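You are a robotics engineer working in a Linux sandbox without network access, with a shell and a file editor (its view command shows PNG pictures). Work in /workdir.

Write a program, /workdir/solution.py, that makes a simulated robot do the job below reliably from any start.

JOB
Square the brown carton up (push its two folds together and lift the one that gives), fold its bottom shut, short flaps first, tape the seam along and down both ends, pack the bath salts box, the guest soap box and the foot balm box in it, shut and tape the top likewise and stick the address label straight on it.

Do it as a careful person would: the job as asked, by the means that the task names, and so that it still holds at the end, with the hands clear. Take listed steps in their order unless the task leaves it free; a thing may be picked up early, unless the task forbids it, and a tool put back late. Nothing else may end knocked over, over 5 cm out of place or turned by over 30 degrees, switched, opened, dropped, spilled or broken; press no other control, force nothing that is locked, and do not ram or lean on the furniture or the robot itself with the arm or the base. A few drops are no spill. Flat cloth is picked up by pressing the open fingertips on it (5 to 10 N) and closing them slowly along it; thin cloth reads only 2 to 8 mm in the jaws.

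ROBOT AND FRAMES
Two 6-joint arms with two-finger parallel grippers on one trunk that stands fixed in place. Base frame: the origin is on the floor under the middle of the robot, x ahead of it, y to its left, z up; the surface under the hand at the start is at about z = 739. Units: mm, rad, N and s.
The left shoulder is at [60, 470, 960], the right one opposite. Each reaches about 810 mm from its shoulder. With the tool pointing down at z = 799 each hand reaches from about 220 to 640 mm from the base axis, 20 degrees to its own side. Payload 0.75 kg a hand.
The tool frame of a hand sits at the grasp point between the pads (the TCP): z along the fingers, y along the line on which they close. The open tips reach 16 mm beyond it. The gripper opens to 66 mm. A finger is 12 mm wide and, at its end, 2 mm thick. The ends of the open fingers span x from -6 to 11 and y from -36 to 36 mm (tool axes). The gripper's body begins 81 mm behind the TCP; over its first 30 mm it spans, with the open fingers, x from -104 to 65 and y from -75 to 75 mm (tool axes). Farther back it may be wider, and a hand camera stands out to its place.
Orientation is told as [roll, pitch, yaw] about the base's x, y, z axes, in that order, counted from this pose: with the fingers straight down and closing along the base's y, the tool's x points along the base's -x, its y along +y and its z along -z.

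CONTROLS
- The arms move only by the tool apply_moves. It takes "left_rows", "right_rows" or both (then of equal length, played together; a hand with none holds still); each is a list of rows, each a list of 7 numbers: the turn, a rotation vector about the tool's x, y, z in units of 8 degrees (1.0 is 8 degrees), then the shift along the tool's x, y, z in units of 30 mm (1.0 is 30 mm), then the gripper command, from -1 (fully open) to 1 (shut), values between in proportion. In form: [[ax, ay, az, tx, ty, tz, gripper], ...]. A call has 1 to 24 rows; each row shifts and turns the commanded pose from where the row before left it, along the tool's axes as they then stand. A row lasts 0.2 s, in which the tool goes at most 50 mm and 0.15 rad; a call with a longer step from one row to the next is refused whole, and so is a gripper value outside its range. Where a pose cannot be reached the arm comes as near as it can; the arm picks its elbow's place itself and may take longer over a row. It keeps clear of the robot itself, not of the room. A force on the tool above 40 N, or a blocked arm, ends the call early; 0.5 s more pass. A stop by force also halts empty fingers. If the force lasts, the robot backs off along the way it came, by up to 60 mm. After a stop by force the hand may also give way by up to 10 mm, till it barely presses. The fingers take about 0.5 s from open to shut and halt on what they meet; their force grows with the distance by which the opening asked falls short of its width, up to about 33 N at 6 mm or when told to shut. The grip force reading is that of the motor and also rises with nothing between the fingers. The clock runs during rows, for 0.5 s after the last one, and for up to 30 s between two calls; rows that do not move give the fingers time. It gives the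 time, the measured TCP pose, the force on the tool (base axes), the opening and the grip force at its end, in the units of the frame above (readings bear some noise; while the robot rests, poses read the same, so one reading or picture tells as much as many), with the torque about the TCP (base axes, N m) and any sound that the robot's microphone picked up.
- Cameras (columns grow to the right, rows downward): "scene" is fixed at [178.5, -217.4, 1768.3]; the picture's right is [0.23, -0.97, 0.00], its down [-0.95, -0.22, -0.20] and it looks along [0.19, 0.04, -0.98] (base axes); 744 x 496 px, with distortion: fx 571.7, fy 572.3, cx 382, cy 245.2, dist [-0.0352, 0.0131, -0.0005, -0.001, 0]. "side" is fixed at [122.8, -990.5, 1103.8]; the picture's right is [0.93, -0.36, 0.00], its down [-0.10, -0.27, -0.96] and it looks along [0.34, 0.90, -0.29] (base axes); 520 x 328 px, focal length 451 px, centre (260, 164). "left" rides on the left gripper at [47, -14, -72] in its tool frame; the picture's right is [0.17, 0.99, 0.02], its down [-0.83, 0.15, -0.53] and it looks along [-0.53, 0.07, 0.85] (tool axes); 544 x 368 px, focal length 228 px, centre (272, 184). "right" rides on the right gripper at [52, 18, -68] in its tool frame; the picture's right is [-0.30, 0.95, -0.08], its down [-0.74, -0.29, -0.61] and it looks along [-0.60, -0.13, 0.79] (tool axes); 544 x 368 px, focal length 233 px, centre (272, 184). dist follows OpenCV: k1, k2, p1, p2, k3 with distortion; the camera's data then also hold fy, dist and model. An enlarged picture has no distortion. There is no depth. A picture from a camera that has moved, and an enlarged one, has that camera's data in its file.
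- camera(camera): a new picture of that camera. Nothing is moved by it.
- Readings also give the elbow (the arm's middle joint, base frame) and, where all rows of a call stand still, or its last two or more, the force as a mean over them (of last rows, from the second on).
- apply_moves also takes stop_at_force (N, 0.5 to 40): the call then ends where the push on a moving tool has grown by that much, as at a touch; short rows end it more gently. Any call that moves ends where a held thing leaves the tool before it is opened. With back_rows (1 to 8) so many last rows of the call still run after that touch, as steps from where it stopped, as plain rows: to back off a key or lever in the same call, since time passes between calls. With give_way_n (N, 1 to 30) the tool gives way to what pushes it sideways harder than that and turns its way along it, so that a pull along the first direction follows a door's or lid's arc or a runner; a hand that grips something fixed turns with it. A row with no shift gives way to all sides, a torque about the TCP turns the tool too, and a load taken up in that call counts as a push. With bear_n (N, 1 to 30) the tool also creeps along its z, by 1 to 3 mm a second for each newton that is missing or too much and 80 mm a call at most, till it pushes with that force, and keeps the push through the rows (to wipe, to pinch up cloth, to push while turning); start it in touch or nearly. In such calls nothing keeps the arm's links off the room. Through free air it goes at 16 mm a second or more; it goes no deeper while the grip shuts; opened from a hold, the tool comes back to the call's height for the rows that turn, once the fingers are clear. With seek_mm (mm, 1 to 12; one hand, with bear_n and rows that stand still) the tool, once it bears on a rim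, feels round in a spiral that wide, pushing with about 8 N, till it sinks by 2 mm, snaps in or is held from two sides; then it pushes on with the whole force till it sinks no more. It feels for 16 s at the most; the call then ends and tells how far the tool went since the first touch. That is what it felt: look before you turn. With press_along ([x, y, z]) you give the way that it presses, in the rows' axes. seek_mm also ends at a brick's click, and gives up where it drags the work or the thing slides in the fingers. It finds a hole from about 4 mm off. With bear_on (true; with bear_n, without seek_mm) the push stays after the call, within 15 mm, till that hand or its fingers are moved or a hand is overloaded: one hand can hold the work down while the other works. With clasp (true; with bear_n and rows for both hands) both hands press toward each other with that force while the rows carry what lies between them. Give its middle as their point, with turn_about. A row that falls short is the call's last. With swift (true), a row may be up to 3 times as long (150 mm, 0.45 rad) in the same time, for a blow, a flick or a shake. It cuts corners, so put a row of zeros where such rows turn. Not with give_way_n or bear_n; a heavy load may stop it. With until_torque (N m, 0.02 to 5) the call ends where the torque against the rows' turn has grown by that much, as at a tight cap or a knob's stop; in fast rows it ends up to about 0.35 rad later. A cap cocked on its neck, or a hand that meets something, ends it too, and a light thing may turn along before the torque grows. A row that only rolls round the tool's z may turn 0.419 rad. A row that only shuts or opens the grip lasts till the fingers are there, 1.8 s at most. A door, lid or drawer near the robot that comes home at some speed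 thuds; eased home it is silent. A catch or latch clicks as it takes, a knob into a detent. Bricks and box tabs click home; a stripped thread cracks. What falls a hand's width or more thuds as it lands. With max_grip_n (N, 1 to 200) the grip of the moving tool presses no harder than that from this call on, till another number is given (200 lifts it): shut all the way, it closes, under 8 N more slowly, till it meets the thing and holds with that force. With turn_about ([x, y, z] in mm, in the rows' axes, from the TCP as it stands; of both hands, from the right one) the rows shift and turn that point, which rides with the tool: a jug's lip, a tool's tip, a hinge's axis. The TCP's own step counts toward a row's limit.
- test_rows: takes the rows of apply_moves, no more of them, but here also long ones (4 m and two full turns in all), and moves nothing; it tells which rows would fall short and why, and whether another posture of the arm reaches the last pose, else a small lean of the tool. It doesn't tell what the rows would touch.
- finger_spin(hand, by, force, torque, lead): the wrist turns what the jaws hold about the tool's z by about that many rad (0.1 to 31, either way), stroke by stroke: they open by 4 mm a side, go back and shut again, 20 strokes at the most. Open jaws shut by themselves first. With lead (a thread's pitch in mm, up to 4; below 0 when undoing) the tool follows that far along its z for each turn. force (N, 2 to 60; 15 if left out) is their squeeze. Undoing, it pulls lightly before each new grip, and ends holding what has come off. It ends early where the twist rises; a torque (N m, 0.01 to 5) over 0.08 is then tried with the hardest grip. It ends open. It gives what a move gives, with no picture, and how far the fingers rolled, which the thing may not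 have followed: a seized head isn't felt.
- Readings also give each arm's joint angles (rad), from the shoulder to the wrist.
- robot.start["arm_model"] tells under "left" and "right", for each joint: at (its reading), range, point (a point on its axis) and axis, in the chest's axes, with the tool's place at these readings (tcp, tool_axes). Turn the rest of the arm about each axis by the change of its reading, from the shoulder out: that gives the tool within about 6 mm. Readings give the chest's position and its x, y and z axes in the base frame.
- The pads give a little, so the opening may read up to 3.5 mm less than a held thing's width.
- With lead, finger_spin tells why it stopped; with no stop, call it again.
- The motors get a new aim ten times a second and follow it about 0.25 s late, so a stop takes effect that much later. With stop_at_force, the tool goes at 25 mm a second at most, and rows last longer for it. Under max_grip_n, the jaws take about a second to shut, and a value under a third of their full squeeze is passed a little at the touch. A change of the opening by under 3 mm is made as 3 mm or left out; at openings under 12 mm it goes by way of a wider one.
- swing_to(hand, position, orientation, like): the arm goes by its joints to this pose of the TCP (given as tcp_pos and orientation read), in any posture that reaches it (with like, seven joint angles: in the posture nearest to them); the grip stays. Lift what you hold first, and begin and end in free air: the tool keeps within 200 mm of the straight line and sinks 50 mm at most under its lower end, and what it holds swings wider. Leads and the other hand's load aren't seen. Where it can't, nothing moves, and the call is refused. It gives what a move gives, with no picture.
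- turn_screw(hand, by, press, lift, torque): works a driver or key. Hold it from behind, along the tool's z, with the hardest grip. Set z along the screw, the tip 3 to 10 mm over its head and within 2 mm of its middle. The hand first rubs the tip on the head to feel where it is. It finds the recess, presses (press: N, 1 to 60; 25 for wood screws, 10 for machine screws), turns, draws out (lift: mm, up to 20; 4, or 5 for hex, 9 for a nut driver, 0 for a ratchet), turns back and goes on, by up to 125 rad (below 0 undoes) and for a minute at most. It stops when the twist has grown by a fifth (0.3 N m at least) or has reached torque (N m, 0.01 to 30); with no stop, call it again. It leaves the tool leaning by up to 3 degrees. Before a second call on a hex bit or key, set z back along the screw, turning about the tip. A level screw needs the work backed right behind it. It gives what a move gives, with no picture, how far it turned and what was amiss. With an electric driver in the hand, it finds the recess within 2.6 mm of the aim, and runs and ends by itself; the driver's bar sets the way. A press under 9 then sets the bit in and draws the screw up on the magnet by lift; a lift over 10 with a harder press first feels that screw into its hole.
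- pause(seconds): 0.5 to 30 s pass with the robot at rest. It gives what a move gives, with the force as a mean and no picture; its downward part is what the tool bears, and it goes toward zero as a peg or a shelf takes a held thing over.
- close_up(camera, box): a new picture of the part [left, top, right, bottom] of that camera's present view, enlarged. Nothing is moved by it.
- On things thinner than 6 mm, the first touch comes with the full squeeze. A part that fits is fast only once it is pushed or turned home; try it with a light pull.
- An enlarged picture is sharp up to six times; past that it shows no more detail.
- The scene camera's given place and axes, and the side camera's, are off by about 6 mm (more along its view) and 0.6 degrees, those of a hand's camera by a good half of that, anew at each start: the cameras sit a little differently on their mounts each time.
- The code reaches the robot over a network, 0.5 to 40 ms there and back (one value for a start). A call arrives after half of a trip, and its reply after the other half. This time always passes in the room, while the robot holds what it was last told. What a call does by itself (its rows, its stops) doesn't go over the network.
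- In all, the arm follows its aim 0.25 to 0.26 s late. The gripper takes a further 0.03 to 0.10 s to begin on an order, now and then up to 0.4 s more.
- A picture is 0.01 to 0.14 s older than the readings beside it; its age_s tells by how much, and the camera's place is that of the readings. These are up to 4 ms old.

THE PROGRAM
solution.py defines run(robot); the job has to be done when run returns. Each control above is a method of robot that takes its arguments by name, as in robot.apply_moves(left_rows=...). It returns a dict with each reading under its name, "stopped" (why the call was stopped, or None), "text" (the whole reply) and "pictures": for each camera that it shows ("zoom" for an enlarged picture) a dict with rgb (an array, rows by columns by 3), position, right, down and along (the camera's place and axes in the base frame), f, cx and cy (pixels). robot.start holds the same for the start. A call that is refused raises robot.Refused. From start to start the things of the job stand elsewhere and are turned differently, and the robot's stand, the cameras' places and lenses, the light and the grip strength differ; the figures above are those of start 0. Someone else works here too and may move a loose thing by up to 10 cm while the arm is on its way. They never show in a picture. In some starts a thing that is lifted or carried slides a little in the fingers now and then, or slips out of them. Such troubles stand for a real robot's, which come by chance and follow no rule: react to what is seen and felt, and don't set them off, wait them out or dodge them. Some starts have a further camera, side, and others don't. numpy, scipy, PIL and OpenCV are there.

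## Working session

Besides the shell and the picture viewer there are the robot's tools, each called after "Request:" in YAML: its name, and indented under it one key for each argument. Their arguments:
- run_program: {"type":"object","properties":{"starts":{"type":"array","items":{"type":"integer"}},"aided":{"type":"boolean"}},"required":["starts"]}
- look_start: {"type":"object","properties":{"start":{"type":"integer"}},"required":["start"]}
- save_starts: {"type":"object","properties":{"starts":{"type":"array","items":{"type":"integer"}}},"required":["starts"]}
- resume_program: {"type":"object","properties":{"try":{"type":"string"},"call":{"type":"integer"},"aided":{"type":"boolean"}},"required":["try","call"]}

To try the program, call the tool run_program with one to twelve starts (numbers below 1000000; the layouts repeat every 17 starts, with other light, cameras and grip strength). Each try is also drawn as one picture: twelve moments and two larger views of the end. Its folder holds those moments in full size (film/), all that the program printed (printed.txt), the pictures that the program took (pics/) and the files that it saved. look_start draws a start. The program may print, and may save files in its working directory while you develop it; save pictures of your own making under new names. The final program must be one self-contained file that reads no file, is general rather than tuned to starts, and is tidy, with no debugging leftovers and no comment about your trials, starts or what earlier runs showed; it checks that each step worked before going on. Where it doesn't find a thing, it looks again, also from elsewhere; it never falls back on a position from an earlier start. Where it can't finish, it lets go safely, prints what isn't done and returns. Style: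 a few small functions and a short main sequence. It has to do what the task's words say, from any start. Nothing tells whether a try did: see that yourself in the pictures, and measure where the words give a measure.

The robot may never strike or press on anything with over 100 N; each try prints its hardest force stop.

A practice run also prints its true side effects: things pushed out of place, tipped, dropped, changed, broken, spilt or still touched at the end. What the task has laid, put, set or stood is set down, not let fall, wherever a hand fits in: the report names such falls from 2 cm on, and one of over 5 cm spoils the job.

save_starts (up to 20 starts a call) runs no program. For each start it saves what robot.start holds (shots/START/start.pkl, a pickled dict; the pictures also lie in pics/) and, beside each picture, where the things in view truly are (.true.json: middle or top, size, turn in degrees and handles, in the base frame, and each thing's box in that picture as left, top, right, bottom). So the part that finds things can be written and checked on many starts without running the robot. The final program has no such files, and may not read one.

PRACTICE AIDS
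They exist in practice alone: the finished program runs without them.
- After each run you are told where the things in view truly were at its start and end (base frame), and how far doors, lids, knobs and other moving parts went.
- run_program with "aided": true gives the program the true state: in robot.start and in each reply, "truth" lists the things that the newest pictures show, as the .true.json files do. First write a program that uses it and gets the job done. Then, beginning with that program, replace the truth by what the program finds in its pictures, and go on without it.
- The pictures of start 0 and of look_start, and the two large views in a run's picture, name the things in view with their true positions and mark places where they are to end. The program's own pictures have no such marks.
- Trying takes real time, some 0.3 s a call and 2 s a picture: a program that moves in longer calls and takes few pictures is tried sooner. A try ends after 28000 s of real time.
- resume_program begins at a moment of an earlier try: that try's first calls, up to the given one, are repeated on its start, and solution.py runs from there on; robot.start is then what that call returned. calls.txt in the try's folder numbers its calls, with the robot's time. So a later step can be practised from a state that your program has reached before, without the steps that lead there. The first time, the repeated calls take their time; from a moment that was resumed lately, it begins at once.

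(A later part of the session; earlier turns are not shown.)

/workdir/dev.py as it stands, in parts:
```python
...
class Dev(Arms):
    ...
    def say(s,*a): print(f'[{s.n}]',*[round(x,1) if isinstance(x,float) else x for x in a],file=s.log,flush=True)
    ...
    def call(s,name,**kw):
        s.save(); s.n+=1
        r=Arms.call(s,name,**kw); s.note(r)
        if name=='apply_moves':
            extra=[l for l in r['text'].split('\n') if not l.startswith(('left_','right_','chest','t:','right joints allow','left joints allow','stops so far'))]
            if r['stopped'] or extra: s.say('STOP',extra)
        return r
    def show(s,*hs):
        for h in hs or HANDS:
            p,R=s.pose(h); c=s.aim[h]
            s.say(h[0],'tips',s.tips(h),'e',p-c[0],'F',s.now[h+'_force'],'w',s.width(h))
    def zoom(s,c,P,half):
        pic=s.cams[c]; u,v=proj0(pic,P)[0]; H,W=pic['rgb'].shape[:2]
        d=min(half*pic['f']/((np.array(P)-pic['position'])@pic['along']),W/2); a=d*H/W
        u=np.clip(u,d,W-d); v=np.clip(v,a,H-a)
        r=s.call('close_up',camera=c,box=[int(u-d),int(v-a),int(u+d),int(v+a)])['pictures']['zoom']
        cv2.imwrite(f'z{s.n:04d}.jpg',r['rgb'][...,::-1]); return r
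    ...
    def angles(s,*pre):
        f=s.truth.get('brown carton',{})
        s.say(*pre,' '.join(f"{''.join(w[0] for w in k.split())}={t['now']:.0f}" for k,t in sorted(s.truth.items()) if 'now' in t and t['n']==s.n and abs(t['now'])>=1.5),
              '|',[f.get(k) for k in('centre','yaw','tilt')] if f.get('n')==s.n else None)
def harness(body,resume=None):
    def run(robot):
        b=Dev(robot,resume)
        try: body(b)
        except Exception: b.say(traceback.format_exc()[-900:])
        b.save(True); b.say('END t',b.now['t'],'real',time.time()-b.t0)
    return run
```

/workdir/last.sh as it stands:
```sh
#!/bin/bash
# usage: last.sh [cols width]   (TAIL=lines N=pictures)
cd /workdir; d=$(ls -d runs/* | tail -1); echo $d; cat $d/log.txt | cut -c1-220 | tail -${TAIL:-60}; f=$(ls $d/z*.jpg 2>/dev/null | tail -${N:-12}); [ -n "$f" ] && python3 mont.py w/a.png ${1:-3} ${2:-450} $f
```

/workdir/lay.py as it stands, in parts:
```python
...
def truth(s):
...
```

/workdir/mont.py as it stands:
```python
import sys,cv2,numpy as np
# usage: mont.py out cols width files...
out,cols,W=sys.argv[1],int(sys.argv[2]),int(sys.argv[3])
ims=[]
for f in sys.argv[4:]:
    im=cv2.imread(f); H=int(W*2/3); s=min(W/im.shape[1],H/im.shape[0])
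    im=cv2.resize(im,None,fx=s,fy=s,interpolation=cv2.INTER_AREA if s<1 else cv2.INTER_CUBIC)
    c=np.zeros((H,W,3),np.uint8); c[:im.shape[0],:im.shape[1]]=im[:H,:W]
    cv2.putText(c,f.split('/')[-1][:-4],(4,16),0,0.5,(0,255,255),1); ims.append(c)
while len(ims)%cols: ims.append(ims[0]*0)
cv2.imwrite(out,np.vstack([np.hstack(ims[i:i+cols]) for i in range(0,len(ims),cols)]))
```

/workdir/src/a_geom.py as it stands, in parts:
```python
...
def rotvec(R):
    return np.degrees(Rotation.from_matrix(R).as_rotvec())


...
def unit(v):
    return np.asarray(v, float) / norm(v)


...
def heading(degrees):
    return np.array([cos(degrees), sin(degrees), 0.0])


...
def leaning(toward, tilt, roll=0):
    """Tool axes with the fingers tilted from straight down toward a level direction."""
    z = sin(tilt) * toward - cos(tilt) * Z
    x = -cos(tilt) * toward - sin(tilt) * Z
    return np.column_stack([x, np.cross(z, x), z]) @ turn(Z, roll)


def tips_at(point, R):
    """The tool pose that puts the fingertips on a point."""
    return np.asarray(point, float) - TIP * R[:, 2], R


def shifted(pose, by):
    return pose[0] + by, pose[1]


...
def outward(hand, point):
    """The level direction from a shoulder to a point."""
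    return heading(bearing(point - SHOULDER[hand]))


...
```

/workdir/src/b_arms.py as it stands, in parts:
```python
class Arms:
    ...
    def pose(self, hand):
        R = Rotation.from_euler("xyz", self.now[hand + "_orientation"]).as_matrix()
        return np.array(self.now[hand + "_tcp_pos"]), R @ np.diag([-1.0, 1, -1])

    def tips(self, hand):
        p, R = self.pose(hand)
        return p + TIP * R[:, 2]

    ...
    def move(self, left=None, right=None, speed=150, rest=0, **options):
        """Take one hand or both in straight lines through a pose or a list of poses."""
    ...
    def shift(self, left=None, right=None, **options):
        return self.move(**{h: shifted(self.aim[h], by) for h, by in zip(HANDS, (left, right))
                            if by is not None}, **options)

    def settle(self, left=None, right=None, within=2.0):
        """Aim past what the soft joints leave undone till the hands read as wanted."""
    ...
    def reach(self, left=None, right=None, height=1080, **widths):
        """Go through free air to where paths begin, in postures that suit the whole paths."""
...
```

Request:
run_program:
  starts: [16]
  aided: true

```text
start 16: the program ran to its end; ended at 18 s after 26 calls; force stops 0; side effects: gift carton is still touched; gift carton back is still touched; picture: runs/019_start16/film.png
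truly, at the start (base frame, mm): brown carton middle [389.0, -88.0, 742.0], turned -74.0 degrees; bath salts box middle [418.0, 127.0, 759.0], turned 110.0 degrees; brown carton inside top [346.0, -100.0, 818.0], turned -74.0 degrees; guest soap box middle [495.0, 306.0, 754.0], turned 29.0 degrees; foot balm box middle [359.0, 322.0, 757.0], turned 111.0 degrees; address label middle [586.0, 53.0, 815.0], turned -78.0 degrees; brown carton left bottom flap middle [298.0, -77.0, 748.0], turned to 0.0 degrees (shut 90.0, open 0.0); brown carton left wall middle [380.0, -54.0, 748.0], turned to 2.0 degrees (shut 90.0, open 0.0); brown carton front bottom flap middle [304.0, -112.0, 742.0], turned to 0.0 degrees (shut 90.0, open 0.0); brown carton left top flap middle [462.0, -31.0, 748.0], turned to 0.0 degrees (shut 90.0, open 0.0); brown carton front top flap middle [475.0, -64.0, 742.0], turned to 0.0 degrees (shut 90.0, open 0.0); brown carton back bottom flap middle [344.0, -256.0, 751.0], turned to 0.0 degrees (shut 90.0, open 0.0); brown carton back wall middle [429.0, -232.0, 751.0], turned to 178.0 degrees (shut 90.0, open 0.0); brown carton right bottom flap middle [357.0, -289.0, 744.0], turned to -0.0 degrees (shut 90.0, open 0.0); brown carton back top flap middle [515.0, -208.0, 751.0], turned to 0.0 degrees (shut 90.0, open 0.0); brown carton right wall middle [439.0, -266.0, 744.0], turned to 2.0 degrees (shut 90.0, open 0.0)
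truly, at the end (base frame, mm): brown carton middle [375.0, -69.0, 764.0], turned -71.0 degrees; bath salts box middle [418.0, 127.0, 759.0], turned 110.0 degrees; brown carton inside top [328.0, -69.0, 839.0], turned -71.0 degrees; guest soap box middle [495.0, 306.0, 754.0], turned 29.0 degrees; foot balm box middle [359.0, 322.0, 757.0], turned 111.0 degrees; address label middle [586.0, 53.0, 815.0], turned -78.0 degrees; brown carton right wall middle [434.0, -240.0, 803.0], turned to 2.0 degrees (shut 90.0, open 0.0); brown carton left wall middle [363.0, -35.0, 763.0], turned to 2.0 degrees (shut 90.0, open 0.0); brown carton back wall middle [423.0, -206.0, 802.0], turned to 178.0 degrees (shut 90.0, open 0.0); brown carton right bottom flap middle [354.0, -267.0, 803.0], turned to -0.0 degrees (shut 90.0, open 0.0); brown carton right top flap middle [515.0, -212.0, 803.0], turned to -0.0 degrees (shut 90.0, open 0.0); brown carton left top flap middle [444.0, -7.0, 763.0], turned to 0.0 degrees (shut 90.0, open 0.0); brown carton left bottom flap middle [283.0, -63.0, 763.0], turned to 0.0 degrees (shut 90.0, open 0.0); brown carton back bottom flap middle [339.0, -235.0, 803.0], turned to 0.0 degrees (shut 90.0, open 0.0); brown carton back top flap middle [507.0, -177.0, 802.0], turned to 0.0 degrees (shut 90.0, open 0.0); brown carton front top flap middle [459.0, -40.0, 763.0], turned to 0.1 degrees (shut 90.0, open 0.0)
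truly, parts that move: brown carton left bottom flap turns from 90 (shut) to 0 (open) degrees: 0 at the start, 0 to 0 on the way, 0 at the end; brown carton left wall turns from 90 (shut) to 0 (open) degrees: 2 at the start, 2 to 2 on the way, 2 at the end; brown carton front bottom flap turns from 90 (shut) to 0 (open) degrees: 0 at the start, 0 to 0 on the way, 0 at the end; brown carton left top flap turns from 90 (shut) to 0 (open) degrees: 0 at the start, 0 to 0 on the way, 0 at the end; brown carton front top flap turns from 90 (shut) to 0 (open) degrees: 0 at the start, 0 to 0.1 on the way, 0.1 at the end; brown carton back bottom flap turns from 90 (shut) to 0 (open) degrees: 0 at the start, 0 to 0 on the way, 0 at the end; brown carton back wall turns from 90 (shut) to 0 (open) degrees: 178 at the start, 178 to 178 on the way, 178 at the end; brown carton right bottom flap turns from 90 (shut) to 0 (open) degrees: -0 at the start, -0 to -0 on the way, -0 at the end
```

```bash
cd /workdir; N=1 ./last.sh 1 600
```

```text
runs/019_start16
[2] down 20 right hand would fall short: row 19, 20, 21, 22, 23, 24 (row 19: the arm would meet the robot's body; short by 7.0 mm and 0.0 rad; no clear posture reaches the last pose 
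[3] down 100 right hand would fall short: row 19, 20, 21, 22, 23, 24 (row 19: the arm would meet the robot's body; short by 6.0 mm and 0.0 rad; no clear posture reaches the last pose 
[4] down 160 right hand would fall short: row 19, 20, 21, 22, 23, 24 (row 19: the arm would meet the robot's body; short by 5.0 mm and 0.0 rad; no clear posture reaches the last pose 
[5] down 220 every row is in reach
[6] down 280 every row is in reach
[7] horiz 20 right hand would fall short: row 17, 18, 19, 20, 21, 22, 23, 24 (row 17: the arm would meet the robot's body; short by 11.0 mm and 0.0 rad; no clear posture reaches the l
[8] horiz 100 right hand would fall short: row 2, 3, 4, 5, 6, 7, 8, 9, 10, 11, 17, 18, 19, 20, 21, 22, 23, 24 (row 2: joint 6 at its end (1 is at the shoulder); short by 41.0 mm and 0.
[9] horiz 160 right hand would fall short: row 2, 3, 4, 5, 6, 7, 8, 9, 10, 11, 12, 13, 14, 15, 16, 17, 18, 19, 20, 21, 22, 23, 24 (row 2: joint 6 at its end (1 is at the shoulder); sho
[10] horiz 220 right hand would fall short: row 2, 3, 4, 5, 6, 7, 8, 9, 10, 11, 12, 13, 14, 15, 16, 17, 18, 19, 20, 21, 22, 23, 24 (row 2: joint 6 at its end (1 is at the shoulder); sho
[11] horiz 280 right hand would fall short: row 2, 3, 4, 5, 6, 7, 8, 9, 10, 11, 12, 13, 14, 15, 16, 17, 18, 19, 20, 21, 22, 23, 24 (row 2: joint 6 at its end (1 is at the shoulder); sho
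[17] tips [-56.  119.1  -2.2] [  76.9 -273.3    0.3]
[18] 280 8 -> 277.6 0.0 L -129.8 -2.2 F 1.2 -2.3 bw=178 lw=2 rw=2 | [[389.0, -88.0, 742.0], -74.0, 0]
[19] 262 6 -> 261.8 1.1 L -129.8 -2.2 F 0.7 -1.7 bw=178 lw=2 rw=2 | [[382.0, -78.0, 742.0], -73.0, 0]
[20] 240 6 -> 250.8 4.2 L -128.3 -2.2 F 4.5 1.5 bw=178 lw=2 rw=2 | [[375.0, -72.0, 742.0], -71.0, 0]
[21] 228 18 -> 250.1 8.7 L -128.3 -2.2 F 8.2 -4.7 bw=178 lw=2 rw=2 | [[374.0, -72.0, 743.0], -72.0, 1]
[22] 218 30 -> 249.5 20.2 L -128.3 -2.2 F 12.2 -4.3 bw=178 lw=2 rw=2 | [[374.0, -72.0, 746.0], -72.0, 2]
[23] 210 42 -> 248.3 32.2 L -128.3 -2.2 F 12.7 -3.2 bw=178 lw=2 rw=2 | [[374.0, -72.0, 750.0], -72.0, 4]
[24] 200 60 -> 245.9 50.9 L -128.4 -2.2 F 16.2 -3.0 bw=178 lw=2 rw=2 | [[375.0, -71.0, 756.0], -71.0, 7]
[25] 190 85 -> 240.2 78.4 L -128.4 -2.2 F 17.1 -0.4 bw=178 lw=2 rw=2 | [[375.0, -69.0, 764.0], -71.0, 11]
[26] END t 18.3 real 21.6
```

View /workdir/w/a.png

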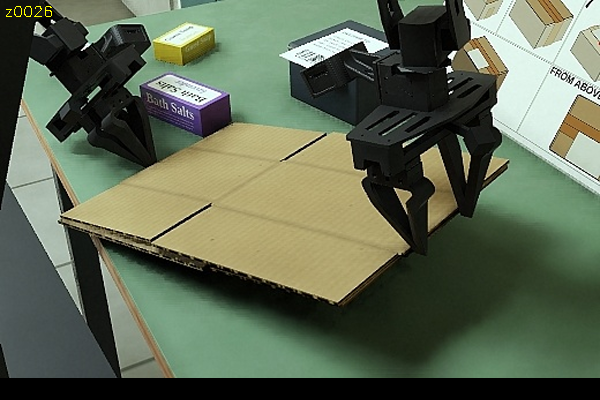

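```bash
cd /workdir
cat > solution.py <<'E'
import sys
sys.path.insert(0,'/workdir')
from dev import *
def frame(b):
    t=b.truth['brown carton']; ex=heading(t['yaw']); return np.array(t['centre'])-2*Z,ex,np.cross(Z,ex)
def body(b):
    o,ex,ey=frame(b)
    P=o-25*ex-124*ey
    z=unit(0.47*ey+0.5*ex-Z); y=unit(ey-z*(ey@z)); RL=np.column_stack([np.cross(y,z),y,z])
    Rr=tips_at(o+282*ex+15*Z,leaning(-ex,8))
    b.reach([tips_at(P+70*Z,RL),tips_at(P,RL)],[shifted(Rr,70*Z),Rr],height=950,left_width=0)
    def probe(s):
        b.move([shifted(b.aim['left'],25*Z),tips_at(P+(s-10)*ey+22*Z,RL),tips_at(P+s*ey+22*Z,RL),tips_at(P+s*ey+8*Z,RL),tips_at(P+s*ey-2*Z,RL),tips_at(P+s*ey-10*Z,RL)])
        d=b.tips('left')-P; b.say('probe',s,d@ey,d[2]); return d[2]
    z0=probe(-18); s=-4
    for k in range(10):
        h=probe(s)-z0
        if 1.8<h<5: break
        s+=3 if h<=1.8 else -2
    b.shift(-8*Z,speed=30)
    b.move(None,Rr); b.settle(None,Rr); b.shift(None,-22*Z,speed=30); zr=b.tips('right')[2]-o[2]; b.say('zr',zr)
    def arc(th,t,pre=20): return tips_at(o+(110+(150-pre)*cos(th))*ex+((150-pre)*sin(th)+zr+7)*Z,leaning(-ex,t))
    def go(*p):
        b.move(None,[arc(*x) for x in p],speed=60); d=b.tips('right')-o; l=b.tips('left')-o
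        b.angles(p[-1],'->',d@ex,d[2],'L',l@ex,l[2],'F',np.dot(b.now['right_force'],ex),b.now['right_force'][2])
    go((0,8,-20),(0,8));go((15,8),(30,8));go((45,5))
    b.zoom('side',o+75*ex+60*Z,280)
    b.call('pause',seconds=5)
    go((30,8),(15,8),(10,8,-20))
    o,ex,ey=frame(b)
    P=o-128*ex-10*ey; RL=leaning(outward('left',P),45,-90); L=tips_at(P+15*Z,RL)
    b.shift(40*Z-20*ey); b.move([shifted(L,60*Z),L]); b.settle(L); b.shift(-26*Z,speed=30); o=o-14*ex
    go((10,8),(30,5),(45,0)); go((60,-8)); go((75,-15)); go((90,-25))
    b.zoom('side',o+75*ex+60*Z,280)
    go((90,-25,32))
    b.move([shifted(b.aim['left'],25*Z-20*ex),shifted(b.aim['left'],80*Z-130*ex)]); b.angles()
    go((105,-30,32)); go((120,-33,30)); go((130,-35,25))
    b.zoom('side',o+75*ex+60*Z,280)
    go((110,-30,20),(90,-25,15),(85,-25,-30))
    b.call('pause',seconds=5); b.angles()
run=harness(body)
E
```

```text
(no output)
```

Request:
run_program:
  starts: [16]
  aided: true

```text
start 16: the program ran to its end; ended at 60 s after 39 calls; force stops 0; side effects: none; picture: runs/020_start16/film.png
truly, at the start (base frame, mm): brown carton middle [389.0, -88.0, 742.0], turned -74.0 degrees; bath salts box middle [418.0, 127.0, 759.0], turned 110.0 degrees; brown carton inside top [346.0, -100.0, 818.0], turned -74.0 degrees; guest soap box middle [495.0, 306.0, 754.0], turned 29.0 degrees; foot balm box middle [359.0, 322.0, 757.0], turned 111.0 degrees; address label middle [586.0, 53.0, 815.0], turned -78.0 degrees; brown carton left bottom flap middle [298.0, -77.0, 748.0], turned to 0.0 degrees (shut 90.0, open 0.0); brown carton left wall middle [380.0, -54.0, 748.0], turned to 2.0 degrees (shut 90.0, open 0.0); brown carton front bottom flap middle [304.0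, -112.0, 742.0], turned to 0.0 degrees (shut 90.0, open 0.0); brown carton left top flap middle [462.0, -31.0, 748.0], turned to 0.0 degrees (shut 90.0, open 0.0); brown carton front top flap middle [475.0, -64.0, 742.0], turned to 0.0 degrees (shut 90.0, open 0.0); brown carton back bottom flap middle [344.0, -256.0, 751.0], turned to 0.0 degrees (shut 90.0, open 0.0); brown carton back wall middle [429.0, -232.0, 751.0], turned to 178.0 degrees (shut 90.0, open 0.0); brown carton right bottom flap middle [357.0, -289.0, 744.0], turned to -0.0 degrees (shut 90.0, open 0.0); brown carton back top flap middle [515.0, -208.0, 751.0], turned to 0.0 degrees (shut 90.0, open 0.0); brown carton right wall middle [439.0, -266.0, 744.0], turned to 2.0 degrees (shut 90.0, open 0.0)
truly, at the end (base frame, mm): brown carton middle [373.0, -63.0, 742.0], turned -73.0 degrees; bath salts box middle [418.0, 127.0, 759.0], turned 110.0 degrees; brown carton inside top [330.0, -76.0, 818.0], turned -73.0 degrees; guest soap box middle [495.0, 306.0, 754.0], turned 29.0 degrees; foot balm box middle [359.0, 322.0, 757.0], turned 111.0 degrees; address label middle [586.0, 53.0, 815.0], turned -78.0 degrees; brown carton back wall middle [418.0, -206.0, 751.0], turned to 178.0 degrees (shut 90.0, open 0.0); brown carton right wall middle [428.0, -239.0, 744.0], turned to 2.0 degrees (shut 90.0, open 0.0); brown carton back bottom flap middle [333.0, -232.0, 751.0], turned to 0.0 degrees (shut 90.0, open 0.0); brown carton back top flap middle [502.0, -179.0, 751.0], turned to 0.0 degrees (shut 90.0, open 0.0); brown carton right bottom flap middle [347.0, -265.0, 744.0], turned to -0.0 degrees (shut 90.0, open 0.0); brown carton right top flap middle [509.0, -214.0, 744.0], turned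 to -0.0 degrees (shut 90.0, open 0.0); brown carton left wall middle [362.0, -29.0, 748.0], turned to 2.0 degrees (shut 90.0, open 0.0); brown carton front bottom flap middle [288.0, -89.0, 742.0], turned to 0.0 degrees (shut 90.0, open 0.0); brown carton front top flap middle [457.0, -36.0, 742.0], turned to 0.0 degrees (shut 90.0, open 0.0); brown carton left bottom flap middle [281.0, -55.0, 748.0], turned to 0.0 degrees (shut 90.0, open 0.0)
truly, parts that move: brown carton left bottom flap turns from 90 (shut) to 0 (open) degrees: 0 at the start, 0 to 0 on the way, 0 at the end; brown carton left wall turns from 90 (shut) to 0 (open) degrees: 2 at the start, 2 to 2 on the way, 2 at the end; brown carton front bottom flap turns from 90 (shut) to 0 (open) degrees: 0 at the start, 0 to 0 on the way, 0 at the end; brown carton left top flap turns from 90 (shut) to 0 (open) degrees: 0 at the start, 0 to 0 on the way, 0 at the end; brown carton front top flap turns from 90 (shut) to 0 (open) degrees: 0 at the start, 0 to 0 on the way, 0 at the end; brown carton back bottom flap turns from 90 (shut) to 0 (open) degrees: 0 at the start, 0 to 0 on the way, 0 at the end; brown carton back wall turns from 90 (shut) to 0 (open) degrees: 178 at the start, 178 to 178 on the way, 178 at the end; brown carton right bottom flap turns from 90 (shut) to 0 (open) degrees: -0 at the start, -0 to -0 on the way, -0 at the end
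```

```bash
cd /workdir; ./last.sh 3 480
```

```text
runs/020_start16
[2] STOP ["left hand out of reach, approached as far as the arm can: row 3 (row 3: the arm would meet the robot's body; short by 3.0 mm and 0.0 rad)"]
[2] probe -18 -12.2 51.3
[3] STOP ["left hand out of reach, approached as far as the arm can: row 3 (row 3: the arm would meet the robot's body; short by 28.0 mm and 0.0 rad)"]
[3] probe -4 -14.3 51.5
[4] STOP ["left hand out of reach, approached as far as the arm can: row 3 (row 3: the arm would meet the robot's body; short by 27.0 mm and 0.0 rad)"]
[4] probe -1 -14.5 51.9
[5] STOP ["left hand out of reach, approached as far as the arm can: row 2 (row 2: the arm would meet the robot's body; short by 5.0 mm and 0.0 rad)"]
[5] probe 2 -14.7 51.2
[6] STOP ["left hand out of reach, approached as far as the arm can: row 3 (row 3: the arm would meet the robot's body; short by 27.0 mm and 0.0 rad)"]
[6] probe 5 -14.8 50.9
[7] STOP ["left hand out of reach, approached as far as the arm can: row 3 (row 3: the arm would meet the robot's body; short by 26.0 mm and 0.0 rad)"]
[7] probe 8 -7.4 51.4
[8] STOP ["left hand out of reach, approached as far as the arm can: row 3 (row 3: the arm would meet the robot's body; short by 29.0 mm and 0.0 rad)"]
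[8] probe 11 -2.1 50.8
[9] STOP ["left hand out of reach, approached as far as the arm can: row 3 (row 3: the arm would meet the robot's body; short by 27.0 mm and 0.0 rad)"]
[9] probe 14 0.5 50.8
[10] STOP ["left hand out of reach, approached as far as the arm can: row 3 (row 3: the arm would meet the robot's body; short by 26.0 mm and 0.0 rad)"]
[10] probe 17 1.0 50.7
[11] STOP ["left hand out of reach, approached as far as the arm can: row 2 (row 2: the arm would meet the robot's body; short by 4.0 mm and 0.0 rad)"]
[11] probe 20 6.1 51.0
[12] STOP ["left hand out of reach, approached as far as the arm can: row 2 (row 2: the arm would meet the robot's body; short by 3.0 mm and 0.0 rad)"]
[12] probe 23 9.7 51.8
[13] STOP ["left hand out of reach, approached as far as the arm can: row 1 (row 1: the arm would meet the robot's body; short by 4.0 mm and 0.0 rad)"]
[16] zr 2.5
[17] (0, 8) -> 238.7 3.1 L -23.9 51.1 F 0.1 -3.0 bw=178 lw=2 rw=2 | [[373.0, -63.0, 742.0], -73.0, 0]
[18] (30, 8) -> 220.9 65.2 L -23.9 51.1 F -0.7 -3.3 bw=178 lw=2 rw=2 | [[373.0, -63.0, 742.0], -73.0, 0]
[19] (45, 5) -> 201.5 91.9 L -23.9 51.1 F 0.4 -4.4 bw=178 lw=2 rw=2 | [[373.0, -63.0, 742.0], -73.0, 0]
[22] (10, 8, -20) -> 273.0 42.0 L -23.9 51.1 F -0.5 0.7 bw=178 lw=2 rw=2 | [[373.0, -63.0, 742.0], -73.0, 0]
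[24] STOP ['left hand out of reach, approached as far as the arm can: row 12 (row 12: joint 6 at its end (1 is at the shoulder); short by 6.0 mm and 0.052 rad)']
[25] STOP ['left hand out of reach, approached as far as the arm can: row 1 (row 1: joint 6 at its end (1 is at the shoulder); short by 9.0 mm and 0.087 rad)']
[26] STOP ['left hand out of reach, approached as far as the arm can: row 3 (row 3: joint 6 at its end (1 is at the shoulder); short by 7.0 mm and 0.017 rad)']
[27] (45, 0) -> 202.0 92.3 L -90.8 68.8 F 0.1 -4.1 bw=178 lw=2 rw=2 | [[373.0, -63.0, 742.0], -73.0, 0]
[28] (60, -8) -> 173.8 122.1 L -90.8 68.8 F 1.7 -0.1 bw=178 lw=2 rw=2 | [[373.0, -63.0, 742.0], -73.0, 0]
[29] (75, -15) -> 142.7 137.4 L -90.8 68.8 F 3.1 -1.1 bw=178 lw=2 rw=2 | [[373.0, -63.0, 742.0], -73.0, 0]
[30] (90, -25) -> 109.9 142.0 L -90.8 68.8 F 4.1 -0.6 bw=178 lw=2 rw=2 | [[373.0, -63.0, 742.0], -73.0, 0]
[32] (90, -25, 32) -> 108.7 132.3 L -90.8 68.8 F 0.5 1.9 bw=178 lw=2 rw=2 | [[373.0, -63.0, 742.0], -73.0, 0]
[33] bw=178 lw=2 rw=2 | [[373.0, -63.0, 742.0], -73.0, 0]
[34] (105, -30, 32) -> 80.1 126.3 L -220.7 142.3 F 5.3 -0.6 bw=178 lw=2 rw=2 | [[373.0, -63.0, 742.0], -73.0, 0]
[35] (120, -33, 30) -> 49.7 117.0 L -220.7 142.3 F 7.4 1.1 bw=178 lw=2 rw=2 | [[373.0, -63.0, 742.0], -73.0, 0]
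[36] (130, -35, 25) -> 30.2 109.2 L -220.7 142.3 F 8.3 -0.8 bw=178 lw=2 rw=2 | [[373.0, -63.0, 742.0], -73.0, 0]
[38] (85, -25, -30) -> 124.5 175.4 L -220.7 142.3 F -0.2 -2.6 bw=178 lw=2 rw=2 | [[373.0, -63.0, 742.0], -73.0, 0]
[39] bw=178 lw=2 rw=2 | [[373.0, -63.0, 742.0], -73.0, 0]
[39] END t 59.8 real 52.4
```

View /workdir/w/a.png

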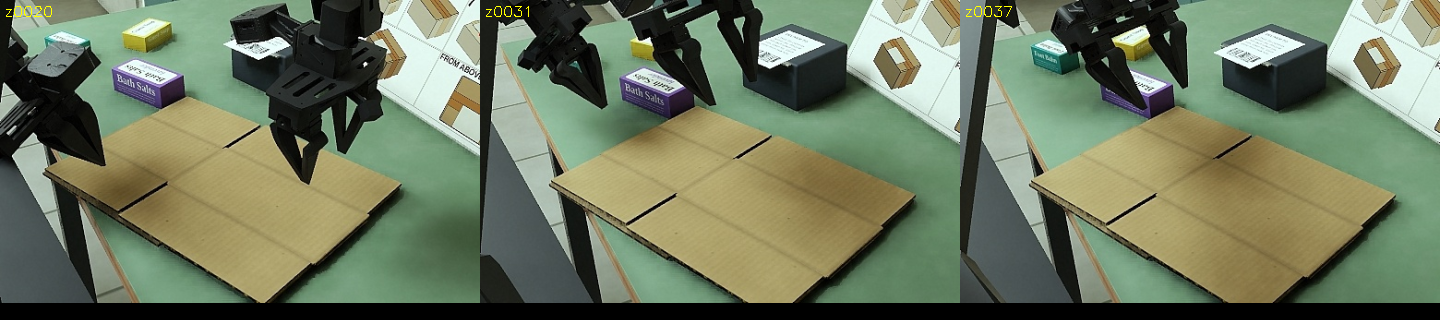

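```bash
cd /workdir; cat > solution.py <<'E'
import sys
sys.path.insert(0,'/workdir')
from dev import *
def frame(b):
    t=b.truth['brown carton']; ex=heading(t['yaw']); return np.array(t['centre'])-2*Z,ex,np.cross(Z,ex)
def body(b):
    o,ex,ey=frame(b)
    P=o-15*ex-124*ey
    RL=leaning(heading(-8),45,-90)
    Rr=tips_at(o+282*ex+15*Z,leaning(-ex,8))
    b.reach([tips_at(P+70*Z,RL),tips_at(P,RL)],[shifted(Rr,70*Z),Rr],height=950,left_width=0)
    for y,z in (-100,790),(-100,740),(-250,740):
        a=b.aim['right']; w=[a,(a[0]+100*Z,a[1])]+[(np.array([290.-5*k,y,z]),leaning(X,0,90)) for k in range(23)]
        r=b.call('test_rows',right_rows=[np.r_[rotvec(a[1].T@c[1])/8,a[1].T@(c[0]-a[0])/30,-1].tolist() for a,c in zip(w,w[1:])])
        b.say(y,z,r['text'][:120].replace('\n',' '))
    def probe(s):
        assert b.move([shifted(b.aim['left'],25*Z),tips_at(P+(s-10)*ey+22*Z,RL),tips_at(P+s*ey+22*Z,RL),tips_at(P+s*ey+8*Z,RL),tips_at(P+s*ey-2*Z,RL),tips_at(P+s*ey-10*Z,RL)])
        d=b.tips('left')-P; b.say('probe',s,d@ey,d[2]); return d[2]
    z0=probe(-18); s=-4
    for k in range(10):
        h=probe(s)-z0
        if 1.8<h<5: break
        s+=3 if h<=1.8 else -2
    b.shift(-8*Z,speed=30)
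    b.move(None,Rr); b.settle(None,Rr); b.shift(None,-22*Z,speed=30); zr=b.tips('right')[2]-o[2]; b.say('zr',zr); b.v.update(o=o,ex=ex,ey=ey,zr=zr)
    def arc(th,t,pre=20): return tips_at(o+(110+(150-pre)*cos(th))*ex+((150-pre)*sin(th)+zr+7)*Z,leaning(-ex,t))
    def go(*p):
        b.move(None,[arc(*x) for x in p],speed=60); d=b.tips('right')-o; l=b.tips('left')-o
        b.angles(p[-1],'->',d@ex,d[2],'L',l@ex,l@ey,l[2],'F',np.dot(b.now['right_force'],ex),b.now['right_force'][2])
    go((0,8,-20),(0,8));go((15,8),(30,8));go((45,0))
    assert b.truth['left wall']['now']>20
    go((60,-8,25)); go((75,-18,30)); go((90,-25,35))
    b.zoom('side',o+75*ex+60*Z,280)
    go((105,-30,35)); go((120,-33,32)); go((130,-35,30))
    b.zoom('side',o+75*ex+60*Z,280)
    go((110,-30,25),(90,-25,15),(85,-25,-30))
    b.call('pause',seconds=5); b.angles()
run=harness(body)
E
```

```text
(no output)
```

Request:
run_program:
  starts: [8]
  aided: true

```text
start 8: the program ran to its end; ended at 31 s after 24 calls; force stops 0; side effects: gift carton back is still touched; gift carton front bottom is still touched; gift carton right is still touched; picture: runs/021_start8/film.png
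truly, at the start (base frame, mm): brown carton middle [495.0, -66.0, 741.0], turned -76.0 degrees; bath salts box middle [458.0, 141.0, 758.0], turned -160.0 degrees; brown carton inside top [451.0, -77.0, 818.0], turned -76.0 degrees; guest soap box middle [328.0, 153.0, 754.0], turned -63.0 degrees; foot balm box middle [361.0, 325.0, 756.0], turned 5.0 degrees; address label middle [503.0, 329.0, 814.0], turned -91.0 degrees; brown carton front bottom flap middle [408.0, -88.0, 741.0], turned to 0.0 degrees (shut 90.0, open 0.0); brown carton left bottom flap middle [404.0, -53.0, 747.0], turned to 0.0 degrees (shut 90.0, open 0.0); brown carton back bottom flap middle [445.0, -233.0, 750.0], turned to 0.0 degrees (shut 90.0, open 0.0); brown carton left wall middle [486.0, -32.0, 747.0], turned to 2.0 degrees (shut 90.0, open 0.0); label feeder middle [529.0, 328.0, 777.0], turned -91.0 degrees; brown carton back wall middle [531.0, -212.0, 750.0], turned to 178.0 degrees (shut 90.0, open 0.0); brown carton right bottom flap middle [457.0, -266.0, 744.0], turned to -0.0 degrees (shut 90.0, open 0.0); brown carton right wall middle [540.0, -246.0, 744.0], turned to 2.0 degrees (shut 90.0, open 0.0); brown carton left top flap middle [569.0, -11.0, 747.0], turned to 0.0 degrees (shut 90.0, open 0.0); brown carton front top flap middle [581.0, -45.0, 741.0], turned to 0.0 degrees (shut 90.0, open 0.0)
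truly, at the end (base frame, mm): brown carton middle [496.0, -61.0, 741.0], turned -73.0 degrees; bath salts box middle [458.0, 141.0, 758.0], turned -160.0 degrees; brown carton inside top [453.0, -73.0, 818.0], turned -73.0 degrees; guest soap box middle [328.0, 153.0, 754.0], turned -63.0 degrees; foot balm box middle [361.0, 325.0, 756.0], turned 5.0 degrees; address label middle [503.0, 329.0, 814.0], turned -91.0 degrees; brown carton front bottom flap middle [411.0, -86.0, 741.0], turned to 0.2 degrees (shut 90.0, open 0.0); brown carton right wall middle [525.0, -160.0, 818.0], turned to 96.5 degrees (shut 90.0, open 0.0); brown carton back wall middle [491.0, -44.0, 894.0], turned to 83.5 degrees (shut 90.0, open 0.0); brown carton right bottom flap middle [444.0, -184.0, 817.0], turned to 0.1 degrees (shut 90.0, open 0.0); brown carton right top flap middle [607.0, -136.0, 818.0], turned to -0.0 degrees (shut 90.0, open 0.0); brown carton left bottom flap middle [380.0, 31.0, 817.0], turned to 0.0 degrees (shut 90.0, open 0.0); brown carton back bottom flap middle [405.0, -69.0, 893.0], turned to 0.0 degrees (shut 90.0, open 0.0); brown carton back top flap middle [576.0, -19.0, 894.0], turned to 0.0 degrees (shut 90.0, open 0.0); brown carton left wall middle [462.0, 55.0, 817.0], turned to 96.5 degrees (shut 90.0, open 0.0); brown carton front top flap middle [581.0, -35.0, 742.0], turned to 1.2 degrees (shut 90.0, open 0.0)
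truly, parts that move: brown carton front bottom flap turns from 90 (shut) to 0 (open) degrees: 0 at the start, -1.9 to 1.1 on the way, 0.2 at the end; brown carton left bottom flap turns from 90 (shut) to 0 (open) degrees: 0 at the start, 0 to 0 on the way, 0 at the end; brown carton back bottom flap turns from 90 (shut) to 0 (open) degrees: 0 at the start, 0 to 0 on the way, 0 at the end; brown carton left wall turns from 90 (shut) to 0 (open) degrees: 2 at the start, 2 to 96.5 on the way, 96.5 at the end; brown carton back wall turns from 90 (shut) to 0 (open) degrees: 178 at the start, 83.5 to 178 on the way, 83.5 at the end; brown carton right bottom flap turns from 90 (shut) to 0 (open) degrees: -0 at the start, -0 to 0.1 on the way, 0.1 at the end; brown carton right wall turns from 90 (shut) to 0 (open) degrees: 2 at the start, 2 to 96.5 on the way, 96.5 at the end; brown carton left top flap turns from 90 (shut) to 0 (open) degrees: 0 at the start, 0 to 0 on the way, 0 at the end
```

```bash
cd /workdir; ./last.sh 2 560
```

```text
runs/021_start8
[2] -100 790 right hand would fall short: row 2, 3, 4, 5, 6, 7, 8, 9, 10, 11, 12, 13, 14, 15, 16, 17, 18, 19, 20, 21, 22, 23, 24 (row
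[3] -100 740 right hand would fall short: row 2, 3, 4, 5, 6, 7, 8, 9, 10, 11, 12, 13, 14, 15, 16, 17, 18, 19, 20, 21, 22, 23, 24 (row
[4] -250 740 right hand would fall short: row 2, 3, 4, 5, 6, 7, 8, 9, 10, 11, 12, 13, 14, 15, 16, 17, 18, 19, 20, 21, 22, 23, 24 (row
[5] probe -18 -12.9 -2.7
[6] probe -4 -0.7 -2.8
[7] probe -1 3.1 0.5
[11] zr 0.5
[12] (0, 8) -> 263.6 1.7 L -7.2 -119.6 0.1 F 6.0 1.1 bw=178 lw=2 rw=2 | [[495.0, -67.0, 741.0], -76.0, 0]
[13] (30, 8) -> 250.3 59.5 L -7.2 -119.6 0.2 F 6.9 -3.0 bw=156 lw=24 rw=24 | [[495.0, -66.0, 742.0], -76.0, 1]
[14] (45, 0) -> 233.0 89.0 L -7.2 -119.4 0.2 F 6.9 -0.8 bw=143 lw=37 rw=37 | [[495.0, -66.0, 741.0], -75.0, 0]
[15] (60, -8, 25) -> 198.7 122.1 L -7.3 -119.1 0.3 F 8.5 3.4 bw=126 lw=54 rw=54 | [[495.0, -64.0, 741.0], -75.0, 0]
[16] (75, -18, 30) -> 173.9 136.9 L -7.6 -118.2 0.1 F 9.9 10.5 bw=116 lw=64 rw=64 | [[496.0, -62.0, 741.0], -74.0, 0]
[17] (90, -25, 35) -> 133.1 150.9 L -7.6 -117.4 0.1 F 9.8 19.4 bw=100 fbf=-2 lw=80 rw=80 | [[496.0, -61.0, 742.0], -73.0, 1]
[19] STOP ['right hand out of reach, approached as far as the arm can: row 3 (row 3: joint 2 at its end (1 is at the shoulder); short by 11.0 mm and 0.035 rad)']
[19] (105, -30, 35) -> 97.4 152.9 L -7.5 -117.4 -0.0 F 2.9 20.5 bw=86 lw=94 rw=94 | [[496.0, -61.0, 741.0], -73.0, 0]
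[20] STOP ['right hand out of reach, approached as far as the arm can: row 1 (row 1: joint 2 at its end (1 is at the shoulder); short by 6.0 mm and 0.017 rad)']
[20] (120, -33, 32) -> 95.8 145.1 L -7.4 -117.4 -0.0 F 1.4 19.2 bw=85 lw=95 rw=95 | [[496.0, -61.0, 741.0], -73.0, 0]
[21] STOP ['right hand out of reach, approached as far as the arm can: row 1 (row 1: joint 2 at its end (1 is at the shoulder); short by 6.0 mm and 0.017 rad)']
[21] (130, -35, 30) -> 91.7 152.4 L -7.4 -117.4 0.1 F 0.6 24.4 bw=84 lw=96 rw=96 | [[496.0, -61.0, 741.0], -73.0, 0]
[23] STOP ['right hand out of reach, approached as far as the arm can: row 1 (row 1: joint 2 at its end (1 is at the shoulder); short by 5.0 mm and 0.017 rad)']
[23] (85, -25, -30) -> 90.3 152.4 L -7.4 -117.4 0.1 F 1.7 25.7 bw=84 lw=96 rw=96 | [[496.0, -61.0, 741.0], -73.0, 0]
[24] bw=84 lw=96 rw=96 | [[496.0, -61.0, 741.0], -73.0, 0]
[24] END t 31.1 real 36.5
```

View /workdir/w/a.png

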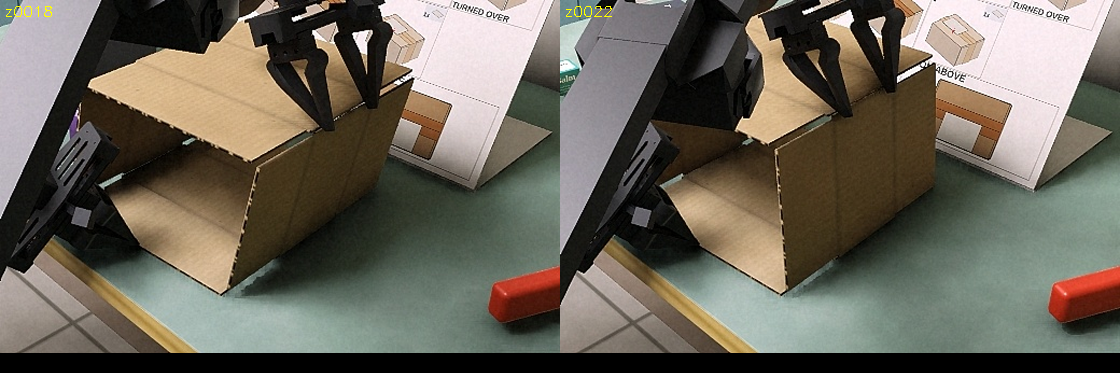

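```bash
cd /workdir
cat > solution.py <<'E'
import sys
sys.path.insert(0,'/workdir')
from dev import *
def frame(b):
    t=b.truth['brown carton']; ex=heading(t['yaw']); return np.array(t['centre'])-2*Z,ex,np.cross(Z,ex)
def body(b):
    o,ex,ey=frame(b)
    b.aim['right']=shifted(b.pose('right'),-30*Z)
    b.shift(None,75*Z+25*ex,speed=60); b.angles(); b.show('right')
    b.call('pause',seconds=3); b.angles()
    b.call('pause',seconds=10); b.angles()
    R=leaning(-ex,20)
    for goal in 110,125:
        th=b.truth['left wall']['now']
        top=lambda th,dz: tips_at(o+(80+150*cos(th))*ex+(150*sin(th)+7+dz)*Z,R)
        b.move(None,top(th,25)); b.settle(None,top(th,25)); off=b.aim['right'][0]-top(th,25)[0]
        b.move(None,[shifted(top(t,-20),off) for t in np.linspace(th,goal+6,6)],speed=60); b.angles(); b.show('right')
        b.move(None,[shifted(top(t,-15),off) for t in np.linspace(goal,goal-25,3)]+[shifted(top(goal-28,30),off)],speed=60); b.angles()
        b.call('pause',seconds=5); b.angles()
    b.shift(-30*ey+120*Z)
    b.zoom('side',o+75*ex+60*Z,280)
    for y,z in (-100,790),(-100,740):
        a=b.aim['right']; w=[a,(a[0]+30*Z,a[1])]+[(np.array([290.-5*k,y,z]),leaning(X,0)) for k in range(23)]
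        r=b.call('test_rows',right_rows=[np.r_[rotvec(a[1].T@c[1])/8,a[1].T@(c[0]-a[0])/30,-1].tolist() for a,c in zip(w,w[1:])])
        b.say(y,z,r['text'][:190].replace('\n',' '))
run=harness(body,('021_start8',24))
E
```

```text
(no output)
```

Request:
resume_program:
  try: "021_start8"
  call: 24
  aided: true

```text
start 8: the program ran to its end; ended at 81 s after 23 calls; force stops 0; side effects: none; picture: runs/022_start8/film.png
truly, at the start (base frame, mm): brown carton middle [495.0, -66.0, 741.0], turned -76.0 degrees; bath salts box middle [458.0, 141.0, 758.0], turned -160.0 degrees; brown carton inside top [451.0, -77.0, 818.0], turned -76.0 degrees; guest soap box middle [328.0, 153.0, 754.0], turned -63.0 degrees; foot balm box middle [361.0, 325.0, 756.0], turned 5.0 degrees; address label middle [503.0, 329.0, 814.0], turned -91.0 degrees; brown carton front bottom flap middle [408.0, -88.0, 741.0], turned to 0.0 degrees (shut 90.0, open 0.0); brown carton left bottom flap middle [404.0, -53.0, 747.0], turned to 0.0 degrees (shut 90.0, open 0.0); brown carton back bottom flap middle [445.0, -233.0, 750.0], turned to 0.0 degrees (shut 90.0, open 0.0); brown carton left wall middle [486.0, -32.0, 747.0], turned to 2.0 degrees (shut 90.0, open 0.0); label feeder middle [529.0, 328.0, 777.0], turned -91.0 degrees; brown carton back wall middle [531.0, -212.0, 750.0], turned to 178.0 degrees (shut 90.0, open 0.0); brown carton right bottom flap middle [457.0, -266.0, 744.0], turned to -0.0 degrees (shut 90.0, open 0.0); brown carton right wall middle [540.0, -246.0, 744.0], turned to 2.0 degrees (shut 90.0, open 0.0); brown carton left top flap middle [569.0, -11.0, 747.0], turned to 0.0 degrees (shut 90.0, open 0.0); brown carton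 front top flap middle [581.0, -45.0, 741.0], turned to 0.0 degrees (shut 90.0, open 0.0)
truly, at the end (base frame, mm): brown carton middle [496.0, -61.0, 741.0], turned -74.0 degrees; bath salts box middle [458.0, 141.0, 758.0], turned -160.0 degrees; brown carton inside top [453.0, -74.0, 818.0], turned -74.0 degrees; guest soap box middle [328.0, 153.0, 754.0], turned -63.0 degrees; foot balm box middle [361.0, 325.0, 756.0], turned 5.0 degrees; address label middle [503.0, 329.0, 814.0], turned -91.0 degrees; brown carton left bottom flap middle [399.0, -32.0, 794.0], turned to 0.0 degrees (shut 90.0, open 0.0); brown carton back wall middle [527.0, -169.0, 843.0], turned to 138.9 degrees (shut 90.0, open 0.0); brown carton front bottom flap middle [410.0, -86.0, 741.0], turned to -0.0 degrees (shut 90.0, open 0.0); brown carton back bottom flap middle [442.0, -194.0, 843.0], turned to 0.0 degrees (shut 90.0, open 0.0); brown carton back top flap middle [613.0, -145.0, 843.0], turned to 0.0 degrees (shut 90.0, open 0.0); brown carton left wall middle [480.0, -9.0, 794.0], turned to 41.1 degrees (shut 90.0, open 0.0); brown carton right wall middle [543.0, -222.0, 791.0], turned to 41.1 degrees (shut 90.0, open 0.0); brown carton right bottom flap middle [461.0, -246.0, 791.0], turned to 0.1 degrees (shut 90.0, open 0.0); brown carton right top flap middle [624.0, -198.0, 791.0], turned to -0.0 degrees (shut 90.0, open 0.0); brown carton left top flap middle [562.0, 15.0, 794.0], turned to 0.0 degrees (shut 90.0, open 0.0)
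truly, parts that move: brown carton front bottom flap turns from 90 (shut) to 0 (open) degrees: 0 at the start, -1.9 to 1.1 on the way, -0 at the end; brown carton left bottom flap turns from 90 (shut) to 0 (open) degrees: 0 at the start, 0 to 0 on the way, 0 at the end; brown carton back bottom flap turns from 90 (shut) to 0 (open) degrees: 0 at the start, 0 to 0 on the way, 0 at the end; brown carton left wall turns from 90 (shut) to 0 (open) degrees: 2 at the start, 2 to 113.1 on the way, 41.1 at the end; brown carton back wall turns from 90 (shut) to 0 (open) degrees: 178 at the start, 66.9 to 178 on the way, 138.9 at the end; brown carton right bottom flap turns from 90 (shut) to 0 (open) degrees: -0 at the start, -0 to 0.1 on the way, 0.1 at the end; brown carton right wall turns from 90 (shut) to 0 (open) degrees: 2 at the start, 2 to 113.1 on the way, 41.1 at the end; brown carton left top flap turns from 90 (shut) to 0 (open) degrees: 0 at the start, 0 to 0 on the way, 0 at the end
```

```bash
cd /workdir; ./last.sh 2 560
```

```text
runs/022_start8
[25] STOP ['right hand out of reach, approached as far as the arm can: row 2 (row 2: the arm is stretched; short by 11.0 mm and 0.0 rad)']
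[25] bw=84 lw=96 rw=96 | [[496.0, -61.0, 741.0], -74.0, 0]
[25] r tips [ 525.  -152.8  891.7] e [0. 0. 0.] F [6.9, 1.3, 20.6] w 65.9
[26] bw=84 lw=96 rw=96 | [[496.0, -61.0, 741.0], -74.0, 0]
[27] bw=84 lw=96 rw=96 | [[496.0, -61.0, 741.0], -74.0, 0]
[33] bw=126 lw=54 rw=54 | [[496.0, -61.0, 741.0], -74.0, 0]
[33] r tips [492.5 -79.9 876.5] e [-17.4   2.4 -33.4] F [-10.2, -6.9, -0.4] w 65.9
[34] bw=126 lw=54 rw=54 | [[496.0, -61.0, 741.0], -74.0, 0]
[35] bw=126 lw=54 rw=54 | [[496.0, -61.0, 741.0], -74.0, 0]
[41] bw=139 lw=41 rw=41 | [[496.0, -61.0, 741.0], -74.0, 0]
[41] r tips [478.6 -51.5 854.8] e [-21.6  -0.4 -35.4] F [-10.2, -7.6, 0.3] w 65.9
[42] bw=139 lw=41 rw=41 | [[496.0, -61.0, 741.0], -74.0, 0]
[43] bw=139 lw=41 rw=41 | [[496.0, -61.0, 741.0], -74.0, 0]
[46] -100 790 right hand would fall short: row 1, 2, 3, 4, 5, 6, 7, 8, 9, 10, 11, 12, 13, 14, 15, 16, 17, 18, 19, 20, 21, 22, 23, 24 (row 1: the arm is stretched; short by 31.0 mm and 0.0 rad; no clear po
[47] -100 740 right hand would fall short: row 1, 2, 3, 4, 5, 6, 7, 8, 9, 10, 11, 12, 13, 14, 15, 16, 17, 18, 19, 20, 21, 22, 23, 24 (row 1: the arm is stretched; short by 31.0 mm and 0.0 rad; no clear po
[47] END t 81.2 real 59.6
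```

```bash
cd /workdir; cat > solution.py <<'E'
import sys
sys.path.insert(0,'/workdir')
from dev import *
def body(b):
    o,ex,ey,zr=[b.v[k] for k in('o','ex','ey','zr')]
    def arc(th,t=5,dx=-12,dz=-16): return tips_at(o+(110+150*cos(th)+dx)*ex-10*ey+max(150*sin(th)+zr+7+dz,5)*Z,leaning(-ex,t))
    def go(a,c,speed=60):
        b.move(None,[arc(x) for x in np.linspace(a,c,int(abs(a-c)/12)+2)[1:]],speed=speed); d=b.tips('right')-o
        b.angles(c,'->',d@ex,d[2],'F',np.dot(b.now['right_force'],ex),b.now['right_force'][2])
    a=45
    for goal in 65,95,125,155:
        go(a,goal)
        for c in np.linspace(goal,goal*0.25,4)[1:]:
            go(goal if c>goal*.7 else a,c,40); a=c
            if b.truth['left wall']['now']>c+3: break
        b.shift(None,45*ex,speed=25); b.angles('free')
        a=b.truth['left wall']['now']; b.move(None,arc(a,dx=25))
run=harness(body,('021_start8',14))
E
```

```text
(no output)
```

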